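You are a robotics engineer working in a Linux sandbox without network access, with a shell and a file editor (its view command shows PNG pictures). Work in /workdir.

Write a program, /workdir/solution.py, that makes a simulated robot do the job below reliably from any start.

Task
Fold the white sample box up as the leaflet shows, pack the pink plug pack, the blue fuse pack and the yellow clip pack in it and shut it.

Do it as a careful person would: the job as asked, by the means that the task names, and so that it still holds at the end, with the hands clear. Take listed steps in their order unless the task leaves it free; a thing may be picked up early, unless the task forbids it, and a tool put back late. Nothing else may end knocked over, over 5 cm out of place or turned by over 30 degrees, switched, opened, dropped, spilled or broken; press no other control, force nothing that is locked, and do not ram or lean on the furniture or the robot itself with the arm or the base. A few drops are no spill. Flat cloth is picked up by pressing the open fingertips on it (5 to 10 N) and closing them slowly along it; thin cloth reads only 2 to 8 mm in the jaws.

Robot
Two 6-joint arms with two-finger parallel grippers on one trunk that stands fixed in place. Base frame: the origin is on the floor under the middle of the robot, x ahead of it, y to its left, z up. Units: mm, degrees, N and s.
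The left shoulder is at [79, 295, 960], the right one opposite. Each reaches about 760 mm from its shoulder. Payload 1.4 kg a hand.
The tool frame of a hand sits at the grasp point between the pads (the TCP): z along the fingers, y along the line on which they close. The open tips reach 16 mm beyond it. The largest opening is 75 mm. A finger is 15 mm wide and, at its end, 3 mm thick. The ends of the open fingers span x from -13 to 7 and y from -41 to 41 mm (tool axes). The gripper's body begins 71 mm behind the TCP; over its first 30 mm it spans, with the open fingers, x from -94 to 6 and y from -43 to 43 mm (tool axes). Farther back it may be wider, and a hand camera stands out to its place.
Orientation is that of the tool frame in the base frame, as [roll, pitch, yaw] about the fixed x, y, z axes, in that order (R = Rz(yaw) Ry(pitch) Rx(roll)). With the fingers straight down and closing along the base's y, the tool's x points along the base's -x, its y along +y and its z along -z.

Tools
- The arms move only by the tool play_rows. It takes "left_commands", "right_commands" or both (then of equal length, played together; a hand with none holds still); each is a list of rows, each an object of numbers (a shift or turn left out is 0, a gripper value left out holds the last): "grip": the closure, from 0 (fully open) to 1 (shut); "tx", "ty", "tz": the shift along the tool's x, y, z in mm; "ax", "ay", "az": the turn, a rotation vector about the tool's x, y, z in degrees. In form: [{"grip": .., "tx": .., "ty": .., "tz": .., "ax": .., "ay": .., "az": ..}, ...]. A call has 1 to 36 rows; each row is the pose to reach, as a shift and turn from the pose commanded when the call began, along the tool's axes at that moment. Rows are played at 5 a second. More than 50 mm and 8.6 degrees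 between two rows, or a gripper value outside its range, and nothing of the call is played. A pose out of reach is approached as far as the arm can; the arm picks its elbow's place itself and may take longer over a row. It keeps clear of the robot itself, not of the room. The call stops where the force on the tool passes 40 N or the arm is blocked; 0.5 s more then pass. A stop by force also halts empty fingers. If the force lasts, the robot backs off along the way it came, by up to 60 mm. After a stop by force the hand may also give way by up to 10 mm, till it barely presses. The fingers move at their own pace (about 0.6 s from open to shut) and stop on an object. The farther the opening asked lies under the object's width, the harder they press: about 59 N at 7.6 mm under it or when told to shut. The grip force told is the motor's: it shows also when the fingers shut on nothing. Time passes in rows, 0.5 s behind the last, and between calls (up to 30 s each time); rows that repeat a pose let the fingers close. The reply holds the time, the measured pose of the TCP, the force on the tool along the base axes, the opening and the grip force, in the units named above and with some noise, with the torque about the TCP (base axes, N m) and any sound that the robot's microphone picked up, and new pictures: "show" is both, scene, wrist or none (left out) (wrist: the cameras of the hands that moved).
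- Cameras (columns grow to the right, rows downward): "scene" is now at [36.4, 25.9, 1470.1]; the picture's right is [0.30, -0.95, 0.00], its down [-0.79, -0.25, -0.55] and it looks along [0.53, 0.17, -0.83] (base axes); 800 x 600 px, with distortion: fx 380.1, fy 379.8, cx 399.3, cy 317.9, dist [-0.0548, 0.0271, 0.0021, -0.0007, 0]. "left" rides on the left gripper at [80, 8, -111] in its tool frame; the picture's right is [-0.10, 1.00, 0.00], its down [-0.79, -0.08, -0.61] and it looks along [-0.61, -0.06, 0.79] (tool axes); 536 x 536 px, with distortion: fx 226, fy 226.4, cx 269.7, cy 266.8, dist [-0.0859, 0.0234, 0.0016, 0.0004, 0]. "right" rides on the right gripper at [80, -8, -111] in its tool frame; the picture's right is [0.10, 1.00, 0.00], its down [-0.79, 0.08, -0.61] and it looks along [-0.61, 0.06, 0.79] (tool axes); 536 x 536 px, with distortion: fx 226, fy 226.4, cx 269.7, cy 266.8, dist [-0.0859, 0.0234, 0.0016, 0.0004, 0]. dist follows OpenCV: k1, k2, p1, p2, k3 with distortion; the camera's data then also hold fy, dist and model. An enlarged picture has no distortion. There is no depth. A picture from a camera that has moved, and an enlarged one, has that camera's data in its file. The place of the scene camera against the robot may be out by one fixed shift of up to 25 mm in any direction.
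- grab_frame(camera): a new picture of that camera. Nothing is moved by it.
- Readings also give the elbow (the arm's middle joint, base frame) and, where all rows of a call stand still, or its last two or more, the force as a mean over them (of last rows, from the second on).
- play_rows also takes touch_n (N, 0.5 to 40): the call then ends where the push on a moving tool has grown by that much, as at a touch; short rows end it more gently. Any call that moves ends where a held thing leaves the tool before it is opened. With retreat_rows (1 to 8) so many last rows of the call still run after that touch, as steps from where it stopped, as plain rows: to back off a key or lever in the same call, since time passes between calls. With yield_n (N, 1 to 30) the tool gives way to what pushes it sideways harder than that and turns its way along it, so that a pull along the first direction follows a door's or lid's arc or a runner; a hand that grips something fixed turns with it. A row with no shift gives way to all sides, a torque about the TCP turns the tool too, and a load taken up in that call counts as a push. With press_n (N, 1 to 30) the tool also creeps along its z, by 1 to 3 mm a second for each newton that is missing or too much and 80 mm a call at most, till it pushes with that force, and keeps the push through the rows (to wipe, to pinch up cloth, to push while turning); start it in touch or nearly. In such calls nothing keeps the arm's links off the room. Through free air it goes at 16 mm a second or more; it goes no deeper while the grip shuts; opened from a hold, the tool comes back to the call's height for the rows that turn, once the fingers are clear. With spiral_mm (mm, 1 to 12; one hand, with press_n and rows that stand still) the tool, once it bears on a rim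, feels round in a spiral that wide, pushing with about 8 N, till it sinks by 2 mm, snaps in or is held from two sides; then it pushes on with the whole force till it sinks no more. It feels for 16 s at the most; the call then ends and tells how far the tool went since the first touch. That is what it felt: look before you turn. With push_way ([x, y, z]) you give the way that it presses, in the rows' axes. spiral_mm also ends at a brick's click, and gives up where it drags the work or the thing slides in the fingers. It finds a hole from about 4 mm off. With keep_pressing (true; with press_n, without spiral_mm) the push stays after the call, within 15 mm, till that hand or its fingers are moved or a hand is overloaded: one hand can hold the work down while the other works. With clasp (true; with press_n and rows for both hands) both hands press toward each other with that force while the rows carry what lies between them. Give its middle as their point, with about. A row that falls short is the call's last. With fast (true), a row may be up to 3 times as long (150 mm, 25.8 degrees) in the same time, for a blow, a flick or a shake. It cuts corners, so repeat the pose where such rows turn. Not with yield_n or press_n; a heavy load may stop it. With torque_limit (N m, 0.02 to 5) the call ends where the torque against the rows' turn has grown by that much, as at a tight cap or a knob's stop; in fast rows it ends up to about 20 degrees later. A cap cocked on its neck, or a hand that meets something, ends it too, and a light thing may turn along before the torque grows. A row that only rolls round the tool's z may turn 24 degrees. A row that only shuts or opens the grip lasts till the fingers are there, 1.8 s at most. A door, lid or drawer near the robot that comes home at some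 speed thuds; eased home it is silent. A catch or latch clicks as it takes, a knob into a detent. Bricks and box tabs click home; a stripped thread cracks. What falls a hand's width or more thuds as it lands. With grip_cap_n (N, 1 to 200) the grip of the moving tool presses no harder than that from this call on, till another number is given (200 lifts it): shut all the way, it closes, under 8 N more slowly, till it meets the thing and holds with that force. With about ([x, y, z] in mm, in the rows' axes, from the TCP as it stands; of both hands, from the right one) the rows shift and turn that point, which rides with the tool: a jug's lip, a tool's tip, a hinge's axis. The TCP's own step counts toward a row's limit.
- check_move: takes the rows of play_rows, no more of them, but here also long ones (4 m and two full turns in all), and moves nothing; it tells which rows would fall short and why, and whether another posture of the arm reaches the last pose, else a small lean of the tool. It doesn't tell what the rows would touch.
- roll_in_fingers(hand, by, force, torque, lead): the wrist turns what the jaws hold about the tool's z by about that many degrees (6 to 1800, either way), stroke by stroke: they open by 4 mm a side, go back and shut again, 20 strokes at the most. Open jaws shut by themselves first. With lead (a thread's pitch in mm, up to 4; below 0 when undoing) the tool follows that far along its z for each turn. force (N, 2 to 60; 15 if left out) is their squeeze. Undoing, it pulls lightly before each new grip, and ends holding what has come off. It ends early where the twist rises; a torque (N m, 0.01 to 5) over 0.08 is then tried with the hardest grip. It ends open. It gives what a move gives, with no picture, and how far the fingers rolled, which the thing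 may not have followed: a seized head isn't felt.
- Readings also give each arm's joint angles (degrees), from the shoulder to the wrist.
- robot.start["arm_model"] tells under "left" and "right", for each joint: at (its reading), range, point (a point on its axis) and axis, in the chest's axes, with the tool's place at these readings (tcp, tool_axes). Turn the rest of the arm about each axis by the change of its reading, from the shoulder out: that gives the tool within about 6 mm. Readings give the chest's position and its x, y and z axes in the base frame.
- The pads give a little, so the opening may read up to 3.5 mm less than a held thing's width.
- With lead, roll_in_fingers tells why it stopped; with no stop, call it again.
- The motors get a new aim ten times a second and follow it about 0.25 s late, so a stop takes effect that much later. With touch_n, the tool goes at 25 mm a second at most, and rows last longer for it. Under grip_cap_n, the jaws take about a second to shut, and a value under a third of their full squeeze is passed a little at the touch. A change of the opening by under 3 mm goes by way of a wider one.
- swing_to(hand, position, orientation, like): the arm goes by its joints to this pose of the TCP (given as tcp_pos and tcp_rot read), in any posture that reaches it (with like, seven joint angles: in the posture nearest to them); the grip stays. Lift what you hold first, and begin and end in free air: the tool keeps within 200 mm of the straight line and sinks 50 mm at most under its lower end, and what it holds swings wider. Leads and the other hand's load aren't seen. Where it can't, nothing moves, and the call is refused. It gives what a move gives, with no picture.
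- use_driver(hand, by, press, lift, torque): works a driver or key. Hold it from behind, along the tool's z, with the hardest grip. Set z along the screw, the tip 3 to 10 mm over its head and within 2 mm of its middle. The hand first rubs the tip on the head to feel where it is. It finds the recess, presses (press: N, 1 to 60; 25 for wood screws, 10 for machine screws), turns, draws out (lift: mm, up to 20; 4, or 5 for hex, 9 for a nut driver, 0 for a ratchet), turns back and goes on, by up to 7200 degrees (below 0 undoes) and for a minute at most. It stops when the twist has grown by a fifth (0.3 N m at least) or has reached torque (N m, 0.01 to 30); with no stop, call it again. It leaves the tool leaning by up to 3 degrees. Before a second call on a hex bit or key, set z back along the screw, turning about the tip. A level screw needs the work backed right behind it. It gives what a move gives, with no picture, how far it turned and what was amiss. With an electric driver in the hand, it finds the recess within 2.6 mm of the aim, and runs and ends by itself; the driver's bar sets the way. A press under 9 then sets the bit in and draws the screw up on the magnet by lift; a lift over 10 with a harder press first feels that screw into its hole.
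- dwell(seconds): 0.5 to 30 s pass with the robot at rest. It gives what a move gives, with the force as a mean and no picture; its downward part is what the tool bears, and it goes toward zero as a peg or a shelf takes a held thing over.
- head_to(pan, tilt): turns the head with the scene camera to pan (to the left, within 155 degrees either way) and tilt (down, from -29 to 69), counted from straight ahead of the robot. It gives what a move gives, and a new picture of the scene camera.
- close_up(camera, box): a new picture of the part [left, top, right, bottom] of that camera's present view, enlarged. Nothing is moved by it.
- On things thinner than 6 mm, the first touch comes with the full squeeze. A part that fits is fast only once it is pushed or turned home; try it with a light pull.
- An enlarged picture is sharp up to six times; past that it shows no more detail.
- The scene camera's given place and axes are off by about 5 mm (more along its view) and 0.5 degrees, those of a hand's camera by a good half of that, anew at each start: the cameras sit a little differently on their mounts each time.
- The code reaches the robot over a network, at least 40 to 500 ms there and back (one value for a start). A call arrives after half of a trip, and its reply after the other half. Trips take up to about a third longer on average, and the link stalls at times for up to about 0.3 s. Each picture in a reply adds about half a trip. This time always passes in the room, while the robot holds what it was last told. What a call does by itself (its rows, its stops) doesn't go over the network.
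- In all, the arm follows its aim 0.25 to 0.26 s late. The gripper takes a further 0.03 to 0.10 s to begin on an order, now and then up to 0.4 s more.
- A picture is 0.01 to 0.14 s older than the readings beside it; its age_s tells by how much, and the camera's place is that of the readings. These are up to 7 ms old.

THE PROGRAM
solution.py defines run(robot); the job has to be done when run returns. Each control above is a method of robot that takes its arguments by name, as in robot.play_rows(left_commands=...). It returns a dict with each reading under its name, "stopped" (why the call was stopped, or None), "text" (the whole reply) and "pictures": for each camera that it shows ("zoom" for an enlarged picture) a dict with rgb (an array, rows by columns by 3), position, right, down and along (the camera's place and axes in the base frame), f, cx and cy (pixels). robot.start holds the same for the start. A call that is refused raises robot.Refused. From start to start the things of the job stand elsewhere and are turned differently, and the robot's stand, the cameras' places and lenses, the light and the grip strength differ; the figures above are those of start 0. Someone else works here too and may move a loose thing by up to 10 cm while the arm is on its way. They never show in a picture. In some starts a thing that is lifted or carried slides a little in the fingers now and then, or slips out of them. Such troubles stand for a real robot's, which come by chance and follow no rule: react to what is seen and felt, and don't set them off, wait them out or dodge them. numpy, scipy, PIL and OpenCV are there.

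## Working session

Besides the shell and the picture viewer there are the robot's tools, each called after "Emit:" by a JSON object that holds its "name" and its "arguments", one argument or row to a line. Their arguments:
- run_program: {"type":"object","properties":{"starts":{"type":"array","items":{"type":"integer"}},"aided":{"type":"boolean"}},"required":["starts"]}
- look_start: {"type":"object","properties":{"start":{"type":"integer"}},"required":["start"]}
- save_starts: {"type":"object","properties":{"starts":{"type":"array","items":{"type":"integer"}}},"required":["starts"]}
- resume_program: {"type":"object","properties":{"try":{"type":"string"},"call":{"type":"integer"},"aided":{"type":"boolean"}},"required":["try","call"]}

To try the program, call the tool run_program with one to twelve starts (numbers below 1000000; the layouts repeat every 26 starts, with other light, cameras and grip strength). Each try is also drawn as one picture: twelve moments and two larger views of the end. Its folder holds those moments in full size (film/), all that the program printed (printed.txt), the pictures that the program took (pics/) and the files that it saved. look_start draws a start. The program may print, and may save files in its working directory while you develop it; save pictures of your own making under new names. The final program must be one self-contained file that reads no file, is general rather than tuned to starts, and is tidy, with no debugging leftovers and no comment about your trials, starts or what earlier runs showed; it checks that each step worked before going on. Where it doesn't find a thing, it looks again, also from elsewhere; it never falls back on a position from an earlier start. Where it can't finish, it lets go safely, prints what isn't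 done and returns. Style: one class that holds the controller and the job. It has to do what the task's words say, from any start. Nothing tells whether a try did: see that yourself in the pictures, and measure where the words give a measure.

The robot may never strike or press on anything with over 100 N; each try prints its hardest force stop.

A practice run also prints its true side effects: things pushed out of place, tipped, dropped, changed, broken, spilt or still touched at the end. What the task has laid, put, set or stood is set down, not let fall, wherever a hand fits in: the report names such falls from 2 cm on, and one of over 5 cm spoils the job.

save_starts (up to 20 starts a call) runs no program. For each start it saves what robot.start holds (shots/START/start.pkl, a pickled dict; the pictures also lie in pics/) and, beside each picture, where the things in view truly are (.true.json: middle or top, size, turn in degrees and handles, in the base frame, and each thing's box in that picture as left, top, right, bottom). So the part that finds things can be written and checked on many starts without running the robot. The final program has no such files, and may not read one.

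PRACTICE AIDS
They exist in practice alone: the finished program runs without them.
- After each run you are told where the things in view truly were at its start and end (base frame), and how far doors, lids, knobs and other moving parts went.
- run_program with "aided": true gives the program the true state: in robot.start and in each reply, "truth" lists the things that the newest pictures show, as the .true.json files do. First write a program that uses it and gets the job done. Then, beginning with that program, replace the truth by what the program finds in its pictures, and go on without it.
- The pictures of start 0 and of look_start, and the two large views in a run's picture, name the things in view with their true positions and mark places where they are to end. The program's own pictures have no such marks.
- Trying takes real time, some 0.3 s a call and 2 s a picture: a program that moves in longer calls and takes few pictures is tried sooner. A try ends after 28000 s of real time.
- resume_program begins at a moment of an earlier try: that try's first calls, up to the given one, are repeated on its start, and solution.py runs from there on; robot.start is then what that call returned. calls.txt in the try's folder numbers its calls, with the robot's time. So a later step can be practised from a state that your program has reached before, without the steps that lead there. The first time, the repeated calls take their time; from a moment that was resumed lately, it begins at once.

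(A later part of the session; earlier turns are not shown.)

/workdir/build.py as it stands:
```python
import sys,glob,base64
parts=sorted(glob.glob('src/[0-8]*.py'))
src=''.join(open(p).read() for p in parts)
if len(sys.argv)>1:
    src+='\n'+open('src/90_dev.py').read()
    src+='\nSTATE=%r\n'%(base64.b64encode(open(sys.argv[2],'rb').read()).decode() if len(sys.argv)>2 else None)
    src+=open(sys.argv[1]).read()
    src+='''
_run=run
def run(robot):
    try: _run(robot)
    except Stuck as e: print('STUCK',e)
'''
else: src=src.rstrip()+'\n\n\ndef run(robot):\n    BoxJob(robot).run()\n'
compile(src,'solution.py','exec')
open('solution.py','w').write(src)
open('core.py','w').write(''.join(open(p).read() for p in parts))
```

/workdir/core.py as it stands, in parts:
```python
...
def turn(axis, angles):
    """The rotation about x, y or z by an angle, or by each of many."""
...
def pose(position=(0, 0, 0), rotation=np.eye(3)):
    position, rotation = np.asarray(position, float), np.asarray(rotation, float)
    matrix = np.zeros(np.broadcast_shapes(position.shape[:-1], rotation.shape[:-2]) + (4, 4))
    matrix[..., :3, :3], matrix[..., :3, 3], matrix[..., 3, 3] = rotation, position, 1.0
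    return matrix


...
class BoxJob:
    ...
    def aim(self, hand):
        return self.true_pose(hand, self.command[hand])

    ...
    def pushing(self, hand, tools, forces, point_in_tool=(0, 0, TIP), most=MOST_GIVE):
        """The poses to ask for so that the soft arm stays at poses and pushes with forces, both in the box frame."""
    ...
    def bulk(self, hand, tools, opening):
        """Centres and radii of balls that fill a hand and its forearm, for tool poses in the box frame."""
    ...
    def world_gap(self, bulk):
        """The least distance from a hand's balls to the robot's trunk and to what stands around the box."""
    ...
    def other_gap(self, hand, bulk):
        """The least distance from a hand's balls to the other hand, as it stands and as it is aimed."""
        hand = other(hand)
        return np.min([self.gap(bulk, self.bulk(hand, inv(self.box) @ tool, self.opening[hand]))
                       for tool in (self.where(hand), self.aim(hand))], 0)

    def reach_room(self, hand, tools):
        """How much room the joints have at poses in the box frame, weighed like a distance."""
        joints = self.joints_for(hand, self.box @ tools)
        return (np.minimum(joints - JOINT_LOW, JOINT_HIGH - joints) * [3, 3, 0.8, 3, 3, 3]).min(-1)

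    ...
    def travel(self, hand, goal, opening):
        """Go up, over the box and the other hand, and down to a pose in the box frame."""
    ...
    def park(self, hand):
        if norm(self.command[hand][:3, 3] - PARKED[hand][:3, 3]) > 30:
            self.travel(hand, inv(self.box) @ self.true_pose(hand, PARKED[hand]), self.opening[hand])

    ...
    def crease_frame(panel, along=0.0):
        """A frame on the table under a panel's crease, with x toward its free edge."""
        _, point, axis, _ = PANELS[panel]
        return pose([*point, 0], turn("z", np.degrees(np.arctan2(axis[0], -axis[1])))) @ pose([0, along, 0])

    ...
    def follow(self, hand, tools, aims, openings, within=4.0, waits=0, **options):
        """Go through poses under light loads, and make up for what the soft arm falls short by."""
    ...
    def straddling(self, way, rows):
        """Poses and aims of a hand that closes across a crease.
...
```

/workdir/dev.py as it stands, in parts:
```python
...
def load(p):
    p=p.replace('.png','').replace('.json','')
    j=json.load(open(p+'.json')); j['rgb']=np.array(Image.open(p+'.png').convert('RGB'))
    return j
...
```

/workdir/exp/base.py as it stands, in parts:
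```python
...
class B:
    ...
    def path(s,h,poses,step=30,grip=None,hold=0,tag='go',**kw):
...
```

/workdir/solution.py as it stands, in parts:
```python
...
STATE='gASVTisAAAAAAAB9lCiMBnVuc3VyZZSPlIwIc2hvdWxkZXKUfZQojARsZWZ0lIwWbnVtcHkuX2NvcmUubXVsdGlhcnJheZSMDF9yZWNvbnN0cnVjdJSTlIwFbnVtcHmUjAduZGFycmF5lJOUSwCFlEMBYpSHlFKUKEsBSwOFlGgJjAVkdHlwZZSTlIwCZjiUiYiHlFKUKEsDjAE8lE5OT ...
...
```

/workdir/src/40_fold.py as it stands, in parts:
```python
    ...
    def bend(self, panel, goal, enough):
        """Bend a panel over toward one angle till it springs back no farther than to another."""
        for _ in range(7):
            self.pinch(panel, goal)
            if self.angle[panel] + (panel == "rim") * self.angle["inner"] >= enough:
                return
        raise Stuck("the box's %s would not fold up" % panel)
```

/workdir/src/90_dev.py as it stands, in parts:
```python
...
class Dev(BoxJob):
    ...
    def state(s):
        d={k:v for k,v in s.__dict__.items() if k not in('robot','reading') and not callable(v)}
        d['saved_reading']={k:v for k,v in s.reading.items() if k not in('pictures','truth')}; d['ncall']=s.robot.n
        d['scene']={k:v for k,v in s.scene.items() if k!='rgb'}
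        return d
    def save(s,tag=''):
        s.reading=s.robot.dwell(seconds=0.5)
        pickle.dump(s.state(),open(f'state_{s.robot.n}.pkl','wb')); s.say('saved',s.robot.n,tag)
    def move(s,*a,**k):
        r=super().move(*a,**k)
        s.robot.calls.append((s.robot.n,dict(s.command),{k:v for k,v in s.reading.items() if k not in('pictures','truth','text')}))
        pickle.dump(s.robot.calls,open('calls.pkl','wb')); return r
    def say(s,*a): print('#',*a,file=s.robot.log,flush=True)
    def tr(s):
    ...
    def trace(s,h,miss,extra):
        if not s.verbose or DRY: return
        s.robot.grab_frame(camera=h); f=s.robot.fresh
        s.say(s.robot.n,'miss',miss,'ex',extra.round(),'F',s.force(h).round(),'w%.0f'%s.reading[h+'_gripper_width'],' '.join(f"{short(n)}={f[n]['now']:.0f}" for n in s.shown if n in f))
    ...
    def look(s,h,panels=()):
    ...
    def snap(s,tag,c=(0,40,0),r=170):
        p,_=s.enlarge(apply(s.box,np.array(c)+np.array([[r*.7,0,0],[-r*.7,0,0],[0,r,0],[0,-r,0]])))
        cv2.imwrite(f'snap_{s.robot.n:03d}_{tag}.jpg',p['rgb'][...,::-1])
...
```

```bash
cd /workdir && W=200 ./lg
```

```text
/workdir/runs/057_start7
# 244 miss [-5.8 -2.1  2.7] ex [-3. -1.  2.] F [ 3.  2. -0.] w30 front=30 rim=48 inner=20 NS=78
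# 246 miss [-1.9 -1.3 -2. ] ex [-5. -2.  0.] F [ 0. -0.  2.] w20 front=30 rim=48 inner=20 NS=78
# 248 miss [ 1.4  1.5 -2.1] ex [-4. -1. -1.] F [-1. -1.  1.] w20 front=30 rim=48 inner=20 NS=78
# 250 miss [-0.4 -4.5 -3.7] ex [-4. -4. -3.] F [-3. -2.  0.] w20 front=47 rim=57 inner=20 NS=78
# 252 miss [-0.7 -4.  -3.9] ex [-4. -6. -5.] F [ 1. -1.  1.] w20 front=47 rim=57 inner=20 NS=78
# 254 miss [-1.7 -3.2 -3.2] ex [-5. -8. -7.] F [ 0. -1.  2.] w20 front=47 rim=57 inner=20 NS=78
# 256 miss [-1.1 -1.3 -4. ] ex [ -6.  -9. -10.] F [-1. -2.  0.] w20 front=57 rim=58 inner=20 NS=77
# 258 miss [-1.  -1.3 -3.8] ex [ -7. -10. -12.] F [-0. -1.  1.] w20 front=57 rim=58 inner=20 NS=77
# 260 miss [-1.5 -1.1 -3. ] ex [ -8. -10. -14.] F [-1. -1.  2.] w20 front=57 rim=60 inner=20 NS=77
# 262 miss [-0.9 -1.3 -6. ] ex [ -8. -11. -16.] F [-1. -3.  3.] w22 front=73 rim=49 inner=20 NS=76
# 264 miss [-0.9 -2.5 -6.2] ex [ -9. -13. -16.] F [-1. -3.  3.] w22 front=74 rim=49 inner=20 NS=76
# 266 miss [-0.9 -3.2 -6.4] ex [ -9. -15. -16.] F [-1. -4.  3.] w22 front=76 rim=49 inner=20 NS=76
# 268 miss [-1.  -3.1 -6.7] ex [-10. -16. -16.] F [ 1. -2.  3.] w22 front=76 rim=49 inner=20 NS=76
# 270 miss [-0.7  2.  -0.1] ex [-10. -15. -16.] F [-0. -3.  1.] w30 front=79 rim=52 inner=20 NS=76
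# 272 miss [-0.2 -2.1  1.1] ex [-10. -16. -15.] F [-1. -2.  1.] w35 front=89 rim=52 inner=21 NS=78
# 274 miss [ 0.4 -0.8  0.8] ex [-10. -16. -15.] F [-1. -4.  7.] w31 front=92 rim=52 inner=36 NS=82
# 276 miss [ 0.4 -2.  -4.8] ex [-10. -16. -16.] F [-1. -5. 12.] w27 front=91 rim=60 inner=36 NS=85
# 278 miss [ 0.2 -2.3 -3. ] ex [-10. -16. -16.] F [-1. -4. 11.] w27 front=91 rim=65 inner=36 NS=87
# 280 miss [-0.1 -2.1  0.4] ex [-10. -16. -16.] F [-1. -3. 10.] w27 front=90 rim=79 inner=38 NS=90
# 282 miss [ 6.8 -0.1 24.8] ex [ -6. -16. -11.] F [0. 0. 3.] w25 front=88 rim=96 inner=62 NS=90
# 284 miss [ 6.4  1.  24.4] ex [ -2. -15.  -6.] F [-1.  1. -0.] w25 front=88 rim=96 inner=62 NS=90
# 286 miss [ 6.2  1.6 23.8] ex [  2. -14.  -1.] F [-1.  1. -2.] w25 front=88 rim=96 inner=62 NS=90
# 288 miss [ 5.8  1.6 22.7] ex [  5. -14.   4.] F [-1.  1. -2.] w25 front=88 rim=96 inner=62 NS=90
# 290 miss [ 5.7  2.4 19.7] ex [  9. -12.   9.] F [-1.  2. -3.] w18 front=88 rim=79 inner=88 NS=89
# 292 miss [ 5.4  2.9 19.3] ex [ 12. -10.  14.] F [-2.  1. -5.] w18 front=88 rim=78 inner=89 NS=89
# 294 miss [ 4.4  3.5 14.6] ex [15. -8. 16.] F [-2.  1. -3.] w17 front=89 rim=78 inner=90 NS=89
295 play_rows 575.8 [([0.4, -0.2, -0.4], 0.0), ([2.2, 0.2, 0.8], 17.3)] ['stopped in row 3 (right hand): the held thing left the tool; the commanded pose is now the measured one'] stopped in row 3 (ri
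# 297 miss [-0.5  3.7  5.3] ex [14. -6. 16.] F [ 0.  2. -1.] w10 front=90 rim=70 inner=108 NS=88
# 299 miss [-0.1  5.   5.1] ex [14. -3. 16.] F [-1.  1. -1.] w10 front=90 rim=70 inner=108 NS=88
# 301 miss [-0.   5.1  4.5] ex [14.  0. 16.] F [-1. -0. -1.] w10 front=90 rim=70 inner=108 NS=88
# 303 miss [0.1 4.8 4. ] ex [14.  3. 16.] F [-2. -1. -1.] w10 front=90 rim=70 inner=109 NS=88
# saved 304 
# 306 miss [0. 0. 0.] ex [0. 0. 0.] F [-1. -1. -1.] w9 front=90 rim=74 inner=106 NS=88
# 308 miss [0. 0. 0.] ex [0. 0. 0.] F [-1. -1. -1.] w9 front=90 rim=74 inner=106 NS=88
# saved 309 
```

```bash
cd /workdir
python3 - <<'E'
import pickle
p='/workdir/src/90_dev.py'; s=open(p).read()
a=s.index("        s.robot.calls.append("); b=s.index("    def say(")
s=s[:a]+"        with open('states.pkl','ab') as f: pickle.dump((s.robot.n,pickle.dumps(s.state())),f)\n        return r\n"+s[b:]
open(p,'w').write(s)
st=pickle.load(open('runs/057_start7/state_304.pkl','rb'))
for n,c,r in pickle.load(open('runs/057_start7/calls.pkl','rb')):
    if n==281: st.update(ncall=n,command=c,saved_reading=r); st['opening']['right']=24; pickle.dump(st,open('runs/057_start7/state_281.pkl','wb'))
E
cat > b <<'E'
#!/bin/sh
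# ./b eN [run call] [grep]
cd /workdir; rm -f /tmp/dry/*
if [ -n "$2" ] && [ "$2" != - ]; then
 d=$(ls -d runs/$2_*); f=$d/state_$3.pkl
 if [ ! -f $f ]; then f=/tmp/state.pkl; python3 -c "
import pickle,os
n=$3; l='$d/look_%03d.pkl'%n
if os.path.exists(l):
    d=pickle.load(open(l,'rb')); s=d['state']; s['box']=d.get('nbox',d['tbox']); s['angle']=dict(d.get('nangle',d['tangle'])); pickle.dump(s,open('$f','wb'))
else:
    g=open('$d/states.pkl','rb')
    while True:
        k,s=pickle.load(g)
        if k==n: open('$f','wb').write(s); break
" || exit 1; fi
 python3 build.py exp/$1.py $f
else python3 build.py exp/$1.py; fi && python3 dry.py $4
E
cat > exp/e35.py <<'E'
def run(robot):
    j=Dev(robot,STATE); h='right'; z=np.zeros(3)
    for w in (18,13,8,0): j.move(h,[],12,w,rest=5,grip_cap_n=25); j.trace(h,z,z)
    j.st('a',h)
    j.move(h,[],12,0,rest=20,grip_cap_n=60); j.trace(h,z,z)
    j.move(h,[],12,20,rest=5); j.trace(h,z,z)
E
./b e35 057 281 .
```

```text
# 285 a right aim [-14.9 -70.5  -7.1] at [-14.9 -70.5  -7.1] F [0.  0.1 3.4] gap 77/77 
dry ok 0s
```

Emit:
{"name": "resume_program", "arguments": {
  "try": "runs/057_start7",
  "call": 281,
  "aided": true
}}

```text
start 7: the program ran to its end; ended at 573 s after 12 calls; force stops 0; side effects: sample box is still touched; picture: runs/058_start7/film.png
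truly, at the start (base frame, mm): white sample box middle [458.0, 43.0, 751.0], turned -5.0 degrees; pink plug pack middle [357.0, -225.0, 759.0], turned -95.0 degrees; white sample box inside top [458.0, 44.0, 753.0], turned -5.0 degrees; blue fuse pack middle [452.0, -289.0, 759.0], turned 8.0 degrees; yellow clip pack middle [484.0, -187.0, 759.0], turned -68.0 degrees; blue trial plug middle [405.0, -365.0, 794.0], turned -90.0 degrees; white sample box left side middle [365.0, 50.0, 751.0], turned to -0.0 degrees (shut 90.0, open 0.0); white sample box left front ear middle [358.0, -35.0, 751.0], turned to -0.0 degrees (shut 90.0, open 0.0); red trial plug middle [405.0, -430.0, 794.0], turned -90.0 degrees; white sample box left back ear middle [372.0, 133.0, 751.0], turned to 0.0 degrees (shut 90.0, open 0.0); white sample box inner wall middle [447.0, -90.0, 751.0], turned to 0.0 degrees (shut 90.0, open 0.0); white twin adaptor middle [507.0, -400.0, 786.0], turned -90.0 degrees; white sample box front wall middle [451.0, -40.0, 751.0], turned to -0.0 degrees (shut 90.0, open 0.0); white sample box wall top middle [449.0, -65.0, 751.0], turned to -0.0 degrees (shut 90.0, open 0.0); white sample box back wall middle [465.0, 126.0, 751.0], turned to -0.0 degrees (shut 90.0, open 0.0); white sample box left lid wing middle [389.0, 213.0, 751.0], turned to 0.0 degrees (shut 90.0, open 0.0)
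truly, at the end (base frame, mm): white sample box middle [416.0, 66.0, 751.0], turned -5.0 degrees; pink plug pack middle [357.0, -225.0, 759.0], turned -95.0 degrees; white sample box inside top [416.0, 68.0, 753.0], turned -5.0 degrees; yellow clip pack middle [484.0, -187.0, 759.0], turned -68.0 degrees; white sample box front wall middle [411.0, 5.0, 773.0], turned to 89.5 degrees (shut 90.0, open 0.0); white sample box inner wall middle [411.0, 12.0, 775.0], turned to 103.0 degrees (shut 90.0, open 0.0); white sample box wall top middle [411.0, 8.0, 795.0], turned to 75.8 degrees (shut 90.0, open 0.0); white sample box left front ear middle [366.0, 12.0, 774.0], turned to 89.5 degrees (shut 90.0, open 0.0); white sample box right front ear middle [456.0, 4.0, 774.0], turned to 89.5 degrees (shut 90.0, open 0.0); white sample box right back ear middle [469.0, 123.0, 774.0], turned to 83.3 degrees (shut 90.0, open 0.0); white sample box back wall middle [423.0, 149.0, 751.0], turned to 0.2 degrees (shut 90.0, open 0.0); white sample box left back ear middle [374.0, 129.0, 774.0], turned to 89.2 degrees (shut 90.0, open 0.0); white sample box right side middle [488.0, 60.0, 773.0], turned to 88.4 degrees (shut 90.0, open 0.0); white sample box left side middle [344.0, 73.0, 773.0], turned to 88.4 degrees (shut 90.0, open 0.0); white sample box lid middle [430.0, 227.0, 752.0], turned to -0.1 degrees (shut 90.0, open 0.0); white sample box right lid wing middle [513.0, 222.0, 752.0], turned to 0.0 degrees (shut 90.0, open 0.0)
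truly, parts that move: white sample box left side turns from 90 (shut) to 0 (open) degrees: -0 at the start, -0 to 89.9 on the way, 88.4 at the end; white sample box left front ear turns from 90 (shut) to 0 (open) degrees: -0 at the start, -0 to 107.3 on the way, 89.5 at the end; white sample box left back ear turns from 90 (shut) to 0 (open) degrees: 0 at the start, 0 to 89.3 on the way, 89.2 at the end; white sample box inner wall turns from 90 (shut) to 0 (open) degrees: 0 at the start, 0 to 105.9 on the way, 103 at the end; white sample box front wall turns from 90 (shut) to 0 (open) degrees: -0 at the start, -0 to 92.2 on the way, 89.5 at the end; white sample box wall top turns from 90 (shut) to 0 (open) degrees: -0 at the start, -0 to 96.3 on the way, 75.8 at the end; white sample box back wall turns from 90 (shut) to 0 (open) degrees: -0 at the start, -0 to 0.2 on the way, 0.2 at the end; white sample box left lid wing turns from 90 (shut) to 0 (open) degrees: 0 at the start, 0 to 0 on the way, 0 at the end
```

```bash
cd /workdir && W=200 ./lg
```

```text
/workdir/runs/058_start7
# 283 miss [0. 0. 0.] ex [0. 0. 0.] F [ 0. -0.  3.] w19 front=88 rim=82 inner=83 NS=89
# 285 miss [0. 0. 0.] ex [0. 0. 0.] F [ 0. -1.  3.] w14 front=89 rim=72 inner=101 NS=88
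# 287 miss [0. 0. 0.] ex [0. 0. 0.] F [ 0. -0.  4.] w9 front=90 rim=74 inner=106 NS=88
# 289 miss [0. 0. 0.] ex [0. 0. 0.] F [1. 1. 4.] w9 front=90 rim=74 inner=106 NS=88
# 289 a right aim [-14.9 -70.5  -7.1] at [ -0.6 -59.2   3.9] F [1.3 1.2 3.9] gap 43/77 
# 291 miss [0. 0. 0.] ex [0. 0. 0.] F [2. 2. 4.] w9 front=90 rim=75 inner=106 NS=88
# 293 miss [0. 0. 0.] ex [0. 0. 0.] F [1. 1. 2.] w20 front=90 rim=76 inner=103 NS=88
```

```bash
cd /workdir && cat > exp/e36.py <<'E'
def run(robot):
    j=Dev(robot,STATE); h='right'; z=np.zeros(3); way=(h,j.crease_frame('front'),1,8)
    def go(rows,**k):
        rows=np.array(rows,float); tools,aims=j.straddling(way,rows[:,:6]); j.follow(h,tools,aims,rows[:,3],rows[:,6],rows[:,7],**k)
    j.move(h,[],12,36,rest=2)
    go([(-21,60,0,36,0,0,9,0),(-3.3,58,0,0,0,0,1.5,1),(-3.3,50,0,0,0,0,1.5,0)])
    A=inv(j.box)@j.aim(h)
    for f in (2,8,14,20,26):
        j.move(h,[j.pushing(h,pose([0,0,-4])@A,[0,0,-f])],12,rest=10); j.st('p',h); j.trace(h,z,z)
    j.move(h,[A,pose([0,0,40])@A],12); j.trace(h,z,z)
    j.park('right'); j.park('left'); j.look('scene'); j.save(); j.snap('a',(0,0,20),110)
E
./b e36 058 292
```

```text
dry ok 0s
```

Emit:
{"name": "resume_program", "arguments": {
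  "try": "runs/058_start7",
  "call": 292,
  "aided": true
}}

```text
start 7: the program ran to its end; ended at 622 s after 35 calls; force stops 0; side effects: none; picture: runs/059_start7/film.png
truly, at the start (base frame, mm): white sample box middle [458.0, 43.0, 751.0], turned -5.0 degrees; pink plug pack middle [357.0, -225.0, 759.0], turned -95.0 degrees; white sample box inside top [458.0, 44.0, 753.0], turned -5.0 degrees; blue fuse pack middle [452.0, -289.0, 759.0], turned 8.0 degrees; yellow clip pack middle [484.0, -187.0, 759.0], turned -68.0 degrees; blue trial plug middle [405.0, -365.0, 794.0], turned -90.0 degrees; white sample box left side middle [365.0, 50.0, 751.0], turned to -0.0 degrees (shut 90.0, open 0.0); white sample box left front ear middle [358.0, -35.0, 751.0], turned to -0.0 degrees (shut 90.0, open 0.0); red trial plug middle [405.0, -430.0, 794.0], turned -90.0 degrees; white sample box left back ear middle [372.0, 133.0, 751.0], turned to 0.0 degrees (shut 90.0, open 0.0); white sample box inner wall middle [447.0, -90.0, 751.0], turned to 0.0 degrees (shut 90.0, open 0.0); white twin adaptor middle [507.0, -400.0, 786.0], turned -90.0 degrees; white sample box front wall middle [451.0, -40.0, 751.0], turned to -0.0 degrees (shut 90.0, open 0.0); white sample box wall top middle [449.0, -65.0, 751.0], turned to -0.0 degrees (shut 90.0, open 0.0); white sample box back wall middle [465.0, 126.0, 751.0], turned to -0.0 degrees (shut 90.0, open 0.0); white sample box left lid wing middle [389.0, 213.0, 751.0], turned to 0.0 degrees (shut 90.0, open 0.0)
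truly, at the end (base frame, mm): white sample box middle [416.0, 66.0, 751.0], turned -5.0 degrees; pink plug pack middle [357.0, -225.0, 759.0], turned -95.0 degrees; white sample box inside top [416.0, 68.0, 753.0], turned -5.0 degrees; blue fuse pack middle [452.0, -289.0, 759.0], turned 8.0 degrees; yellow clip pack middle [484.0, -187.0, 759.0], turned -68.0 degrees; red trial plug middle [405.0, -430.0, 794.0], turned -90.0 degrees; blue trial plug middle [405.0, -365.0, 794.0], turned -90.0 degrees; orange pilot light middle [390.0, -590.0, 789.0], turned -90.0 degrees; white sample box left lid wing middle [348.0, 237.0, 752.0], turned to 0.0 degrees (shut 90.0, open 0.0); white twin adaptor middle [507.0, -400.0, 786.0], turned -90.0 degrees; white sample box lid flap middle [437.0, 300.0, 752.0], turned to 0.0 degrees (shut 90.0, open 0.0); pin fit test work board middle [460.0, -590.0, 765.0], turned -90.0 degrees; white sample box lid middle [430.0, 227.0, 752.0], turned to -0.2 degrees (shut 90.0, open 0.0); pin fit tester middle [508.0, -590.0, 780.0], turned -90.0 degrees; white sample box left back ear middle [374.0, 129.0, 773.0], turned to 89.2 degrees (shut 90.0, open 0.0); white sample box back wall middle [423.0, 149.0, 752.0], turned to 0.1 degrees (shut 90.0, open 0.0)
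truly, parts that move: white sample box left side turns from 90 (shut) to 0 (open) degrees: -0 at the start, -0 to 89.9 on the way, 89.2 at the end; white sample box left front ear turns from 90 (shut) to 0 (open) degrees: -0 at the start, -0 to 89.6 on the way, 89.5 at the end; white sample box left back ear turns from 90 (shut) to 0 (open) degrees: 0 at the start, 0 to 89.2 on the way, 89.2 at the end; white sample box inner wall turns from 90 (shut) to 0 (open) degrees: 0 at the start, 0 to 105.9 on the way, 88.3 at the end; white sample box front wall turns from 90 (shut) to 0 (open) degrees: -0 at the start, -0 to 89.7 on the way, 89.3 at the end; white sample box wall top turns from 90 (shut) to 0 (open) degrees: -0 at the start, -0 to 96.3 on the way, 90.7 at the end; white sample box back wall turns from 90 (shut) to 0 (open) degrees: -0 at the start, -0 to 0.2 on the way, 0.1 at the end; white sample box left lid wing turns from 90 (shut) to 0 (open) degrees: 0 at the start, 0 to 0 on the way, 0 at the end
```

```bash
cd /workdir && W=200 ./lg; ./wm 1 - 'snap*.jpg'
```

```text
/workdir/runs/059_start7
# 295 miss [-3.7 -1.8 -0.7] ex [-2. -1. -0.] F [-2. -3.  0.] w36 front=90 rim=76 inner=103 NS=88
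# 297 miss [-3.7 -1.9 -3. ] ex [-4. -2. -2.] F [0. 0. 0.] w0 front=90 rim=76 inner=102 NS=88
# 299 miss [0.8 1.4 4.9] ex [-4. -1.  1.] F [1. 1. 0.] w0 front=90 rim=76 inner=102 NS=88
# 301 miss [0.6 0.5 2.3] ex [-4. -1.  2.] F [-1. -1. -0.] w0 front=90 rim=76 inner=102 NS=88
# 303 miss [-1.  -0.9 -0.8] ex [-4. -2.  2.] F [-0. -1. -0.] w0 front=90 rim=77 inner=102 NS=88
# 305 miss [-1.4 -1.9 -3.9] ex [-5. -3. -1.] F [ 1.  1. -0.] w0 front=90 rim=77 inner=102 NS=88
# 307 miss [ 0.5 -0.5  0.5] ex [-5. -3. -0.] F [ 0.  0. -0.] w0 front=90 rim=77 inner=102 NS=88
308 play_rows 590.0 [([-0.3, 2.3, 19.7], 0.0), ([0.0, 0.4, 3.5], 0.0)] ['heard: click, click'] 
# 308 p right aim [ -2.8 -65.1  38.3] at [  4.8 -58.4  47.8] F [0.8 0.7 3.6] gap 52/86 
# 309 miss [0. 0. 0.] ex [0. 0. 0.] F [1. 1. 4.] w0 front=89 rim=81 inner=98 NS=89
# 310 p right aim [-13.5 -78.   16. ] at [  5.  -59.2  45.9] F [ 0.8  0.8 10.2] gap 52/87 
# 311 miss [0. 0. 0.] ex [0. 0. 0.] F [ 1.  1. 10.] w0 front=89 rim=81 inner=98 NS=89
# 312 p right aim [-25.1 -91.7  -5.1] at [  3.2 -58.3  43.6] F [ 2.3  1.4 17.8] gap 50/80 
# 313 miss [0. 0. 0.] ex [0. 0. 0.] F [ 2.  1. 18.] w0 front=89 rim=85 inner=94 NS=89
# 314 p right aim [ -37.4 -106.4  -24.7] at [  1.9 -59.1  40.5] F [ 0.9  0.5 21.7] gap 50/78 
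# 315 miss [0. 0. 0.] ex [0. 0. 0.] F [ 1.  1. 22.] w0 front=90 rim=89 inner=90 NS=89
# 316 p right aim [ -43.6 -113.6  -33.5] at [  0.9 -59.8  38.8] F [ 1.5  0.9 25.7] gap 50/79 
# 317 miss [0. 0. 0.] ex [0. 0. 0.] F [ 2.  1. 26.] w0 front=90 rim=91 inner=88 NS=89
# 319 miss [0. 0. 0.] ex [0. 0. 0.] F [-0.  0. -0.] w0 front=89 rim=91 inner=88 NS=89
# 325 LOOK [-43.4  20.2  -0.2] rim=13 inner=7 FS=78 FFE=94 FBE=83 NS=82 NFE=78 NBE=89
# saved 326 
```

View /workdir/pics/m.jpg

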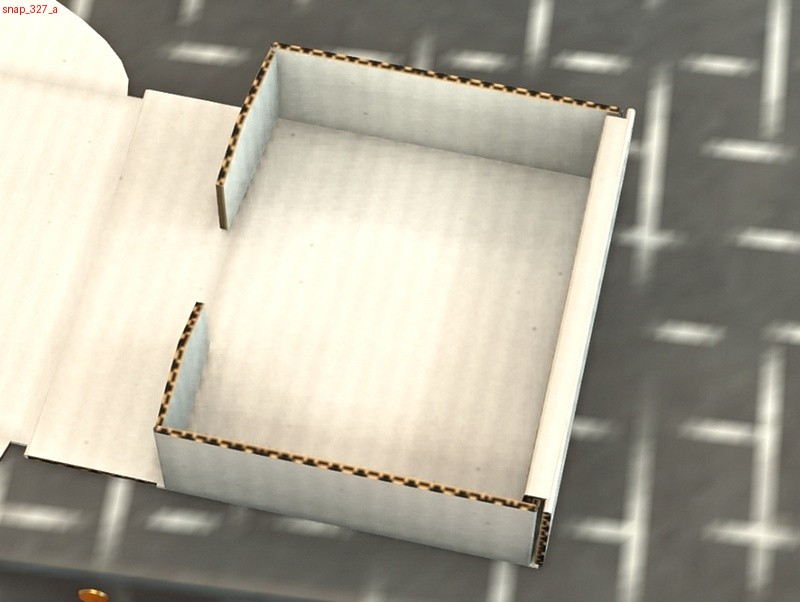

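```bash
cd /workdir
cat > exp/e37.py <<'E'
def run(robot):
    j=Dev(robot,STATE)
    for n in ('front','rim','inner','near side','far side','near front ear','far front ear'): j.angle[n]=j.true_angle[n]=89.5
    for p,g,e in (('near wing',160,86),('far wing',160,86),('flap',162,90)):
        try: j.bend(p,g,e)
        except Stuck as x: j.say(x)
        j.save()
    j.park('left'); j.save(); j.snap('a',(0,90,20),170)
E
sed -i 's/for _ in range(7):/for _ in range(5):/' src/40_fold.py
./b e37 059 326 reach
```

```text
dry ok 2s
```

Emit:
{"name": "resume_program", "arguments": {
  "try": "runs/059_start7",
  "call": 326,
  "aided": true
}}

```text
start 7: the program ran to its end; ended at 897 s after 85 calls; force stops 2, the hardest at 40 N; side effects: none; picture: runs/060_start7/film.png
truly, at the start (base frame, mm): white sample box middle [458.0, 43.0, 751.0], turned -5.0 degrees; pink plug pack middle [357.0, -225.0, 759.0], turned -95.0 degrees; white sample box inside top [458.0, 44.0, 753.0], turned -5.0 degrees; blue fuse pack middle [452.0, -289.0, 759.0], turned 8.0 degrees; yellow clip pack middle [484.0, -187.0, 759.0], turned -68.0 degrees; blue trial plug middle [405.0, -365.0, 794.0], turned -90.0 degrees; white sample box left side middle [365.0, 50.0, 751.0], turned to -0.0 degrees (shut 90.0, open 0.0); white sample box left front ear middle [358.0, -35.0, 751.0], turned to -0.0 degrees (shut 90.0, open 0.0); red trial plug middle [405.0, -430.0, 794.0], turned -90.0 degrees; white sample box left back ear middle [372.0, 133.0, 751.0], turned to 0.0 degrees (shut 90.0, open 0.0); white sample box inner wall middle [447.0, -90.0, 751.0], turned to 0.0 degrees (shut 90.0, open 0.0); white twin adaptor middle [507.0, -400.0, 786.0],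 turned -90.0 degrees; white sample box front wall middle [451.0, -40.0, 751.0], turned to -0.0 degrees (shut 90.0, open 0.0); white sample box wall top middle [449.0, -65.0, 751.0], turned to -0.0 degrees (shut 90.0, open 0.0); white sample box back wall middle [465.0, 126.0, 751.0], turned to -0.0 degrees (shut 90.0, open 0.0); white sample box left lid wing middle [389.0, 213.0, 751.0], turned to 0.0 degrees (shut 90.0, open 0.0)
truly, at the end (base frame, mm): white sample box middle [400.0, 61.0, 752.0], turned 1.0 degrees; pink plug pack middle [357.0, -225.0, 759.0], turned -95.0 degrees; white sample box inside top [400.0, 63.0, 753.0], turned 1.0 degrees; blue fuse pack middle [452.0, -289.0, 759.0], turned 8.0 degrees; yellow clip pack middle [484.0, -187.0, 759.0], turned -68.0 degrees; red trial plug middle [405.0, -430.0, 794.0], turned -90.0 degrees; blue trial plug middle [405.0, -365.0, 794.0], turned -90.0 degrees; orange pilot light middle [390.0, -590.0, 789.0], turned -90.0 degrees; white sample box lid flap middle [397.0, 277.0, 768.0], turned to 96.1 degrees (shut 90.0, open 0.0); white sample box left lid wing middle [332.0, 224.0, 767.0], turned to 93.2 degrees (shut 90.0, open 0.0); white twin adaptor middle [507.0, -400.0, 786.0], turned -90.0 degrees; white sample box lid middle [398.0, 223.0, 751.0], turned to 0.0 degrees (shut 90.0, open 0.0); pin fit test work board middle [460.0, -590.0, 765.0], turned -90.0 degrees; white sample box right lid wing middle [465.0, 226.0, 767.0], turned to 87.7 degrees (shut 90.0, open 0.0); pin fit tester middle [508.0, -590.0, 780.0], turned -90.0 degrees; white sample box left back ear middle [352.0, 119.0, 773.0], turned to 88.9 degrees (shut 90.0, open 0.0)
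truly, parts that move: white sample box left side turns from 90 (shut) to 0 (open) degrees: -0 at the start, -0 to 89.2 on the way, 89.1 at the end; white sample box left front ear turns from 90 (shut) to 0 (open) degrees: -0 at the start, -0 to 89.6 on the way, 89.5 at the end; white sample box left back ear turns from 90 (shut) to 0 (open) degrees: 0 at the start, 0 to 89.2 on the way, 88.9 at the end; white sample box inner wall turns from 90 (shut) to 0 (open) degrees: 0 at the start, 0 to 103 on the way, 88.5 at the end; white sample box front wall turns from 90 (shut) to 0 (open) degrees: -0 at the start, -0 to 89.6 on the way, 89.3 at the end; white sample box wall top turns from 90 (shut) to 0 (open) degrees: -0 at the start, -0 to 90.8 on the way, 90.5 at the end; white sample box back wall turns from 90 (shut) to 0 (open) degrees: -0 at the start, -0.1 to 0.2 on the way, -0.1 at the end; white sample box left lid wing turns from 90 (shut) to 0 (open) degrees: 0 at the start, 0 to 156.7 on the way, 93.2 at the end
```

```bash
cd /workdir && W=400 ./lg | sed -E 's/(front|rim|inner|[NF]S|[NF][FB]E)=[0-9.]* ?//g' | cut -c1-170; ./wm 1 - 'snap*.jpg'
```

```text
/workdir/runs/060_start7
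329 play_rows 628.9 [([-0.3, -0.7, 0.9], 69.8), ([-0.2, -0.1, -0.9], 0.0)] ['stopped in row 2 (left hand): the force on the tool passed its limit at 40 N (the readings ar
# 331 LOOK [-45.3  20.1  -0.4] 
335 play_rows 636.9 [([-0.1, -0.2, -0.4], 69.8), ([-0.2, 0.6, 0.3], 0.0)] ['stopped in row 3 (left hand): the force on the tool passed its limit at 40 N (the readings are
# 337 LOOK [-46.3  20.1  -0.3] 
# 343 LOOK [-47.   20.   -0.3] NW=11
# 348 LOOK [-47.5  20.   -0.3] NW=82
# 352 l 1 w 18 g 0 roll 31 tilt 0 in [-36.9   3.9] out [-21.9  13. ] F [-2.  1. 14.] est 156 NW=156.7 
# 354 l 1 w 18 g 0 roll 31 tilt 0 in [-37.1   3.6] out [-22.   12.7] F [-0.  1. 14.] est 156 NW=156.7 
# 357 LOOK [-47.9  20.2  -0.3] NW=94
# saved 358 
# 363 LOOK [-48.   20.2  -0.1] NW=94
# 368 LOOK [-48.   20.5  -0.1] FW=8 NW=94
# 373 LOOK [-58.8  13.3   5. ] FW=35 NW=93
# 378 LOOK [-59.1  13.3   5.1] FW=81 NW=93
# 382 l -1 w 18 g 0 roll 32 tilt -1 in [-38.2   2.3] out [-23.   11.8] F [ 3. -1.  7.] est 156 FW=147.0 NW=93.3 
# 384 l -1 w 18 g 0 roll 32 tilt -1 in [-38.5   2.1] out [-23.3  11.6] F [ 3. -1.  8.] est 157 FW=147.4 NW=93.3 
# 387 LOOK [-59.6  13.3   5.4] FW=88 NW=93
# saved 388 
# 393 LOOK [-59.9  14.    5.4] flap=23 FW=88 NW=93
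# 398 LOOK [-59.6  13.9   5.5] flap=86 FW=88 NW=93
# 402 l -1 w 16 g 0 roll 31 tilt -0 in [-38.6   3.2] out [-24.7  11.6] F [ 3. -1. 13.] est 160 flap=158.2 NW=93.2 FW=87.8 
# 404 l -1 w 15 g 0 roll 31 tilt -0 in [-38.6   3.1] out [-25.7  10.8] F [ 2. -2. 14.] est 162 flap=160.4 NW=93.2 FW=87.7 
# 407 LOOK [-59.6  13.9   5.5] flap=96 FW=88 NW=93
# saved 408 
# saved 410 
```

View /workdir/pics/m.jpg

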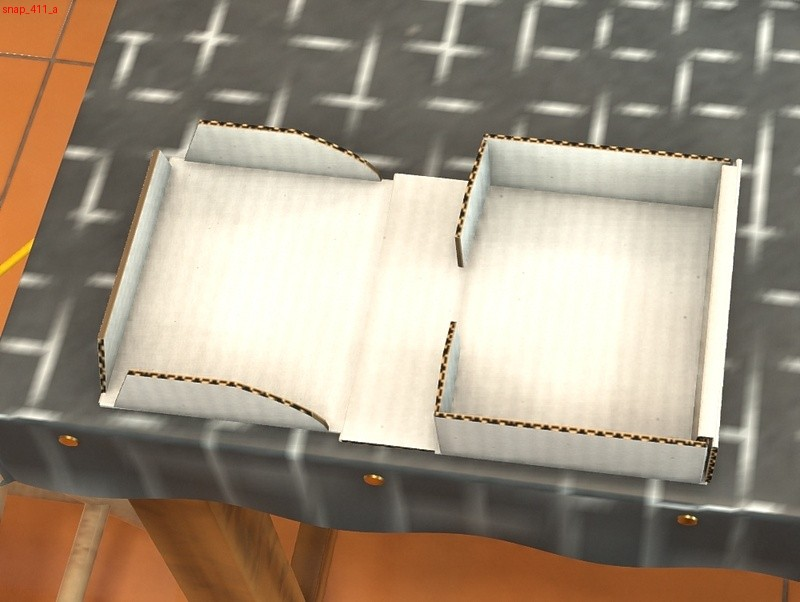

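```bash
cd /workdir && ls runs | tail -3 && ls runs/060_start7 | tr '\n' ' '
```

```text
058_start7
059_start7
060_start7
calls.txt film film.png log.txt look_331.pkl look_337.pkl look_343.pkl look_348.pkl look_357.pkl look_363.pkl look_368.pkl look_373.pkl look_378.pkl look_387.pkl look_393.pkl look_398.pkl look_407.pkl pics printed.txt snap_411_a.jpg solution.py state_358.pkl state_388.pkl state_408.pkl state_410.pkl states.pkl 
```

```bash
cd /workdir && cat > exp/e38.py <<'E'
def outer(x,z,r,w,*rest): return (x-w*np.cos(np.radians(r)),z-w*np.sin(np.radians(r)),r,w,*rest)
def run(robot):
    j=Dev(robot,STATE); z=np.zeros(3)
    def go(way,rows,**k):
        rows=np.array(rows,float); tools,aims=j.straddling(way,rows[:,:6]); h=way[0]
        j.say(h,'room',j.reach_room(h,aims).min().round(),'gap',j.other_gap(h,j.bulk(h,tools,20)).min().round(),j.world_gap(j.bulk(h,tools,20)).min().round())
        j.follow(h,tools,aims,rows[:,3],rows[:,6],rows[:,7],**k)
    def to(way,row): j.travel(way[0],j.straddling(way,[row])[0][0],row[3])
    j.shown=['back','lid','flap','near wing','far wing','near back ear','far back ear']
    R=('right',j.crease_frame('front'),1,8)
    j.verbose=False
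    to(R,(-20,62,0,34,0,0)); go(R,[(-20,55,0,34,0,0,3,0),(-20,10,0,34,0,0,4,0),(-3.3,10,0,0,0,0,9,1)],grip_cap_n=40)
    S=pose([35,0,0],turn('z',-5)); j.box=j.box@S
    go(R,[(-1,13,-12,0,0,0,4,0)]); j.verbose=True
    L=('left',j.crease_frame('back'),-1,0)
    to(L,(178,40,-45,0,0,0)); go(L,[(172,12,-45,0,0,0,9,0),(130,14,-45,0,0,0,9,0)])
    go(R,[(-3.3,10,0,0,0,8,9,0)]); j.look('right'); j.save()
    go(L,[(122,45,-45,0,0,-1.5,9,0),(104,80,-45,0,1,-1,9,0),(80,104,-43,0,1,-1,9,0),(54,119,-40,0,1.5,0,9,0),(6,131,-36,0,1.5,0,9,0),(-33,126,-33,0,2,1,6,0),(-48,118,-30,0,2,1,5,0)])
    j.save()
    go(R,[outer(1.5,10,0,24,1,0,9,1),outer(1.5,36,0,24,1,0,3,0),outer(1.5,37,-22,40,1,0,3,0),outer(1.5,36,-45,40,1.5,0,3,0),outer(1.5,36,-45,0,1.5,0,3,1)])
    j.save()
    go(L,[(-70,97,-25,0,1.5,2,6,0),(-80,80,-22,0,1,2,5,0),(-84,68,-20,0,1,2.5,5,0)]); j.snap('a',(0,0,30),110)
    go(L,[(-87,58,-20,0,1,3,9,0),(-88,47,-20,0,1,4,9,1)]); j.save(); j.snap('b',(0,0,30),110)
E
./b e38 060 410 room
```

```text
# right room 38.0 gap 344.0 73.0
# right room 46.0 gap 403.0 70.0
# left room 26.0 gap 239.0 -28.0
# right room 35.0 gap 224.0 73.0
# left room 34.0 gap 1.0 25.0
# right room 30.0 gap 9.0 62.0
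# left room 32.0 gap 42.0 118.0
# left room 33.0 gap 27.0 97.0
dry ok 0s
```

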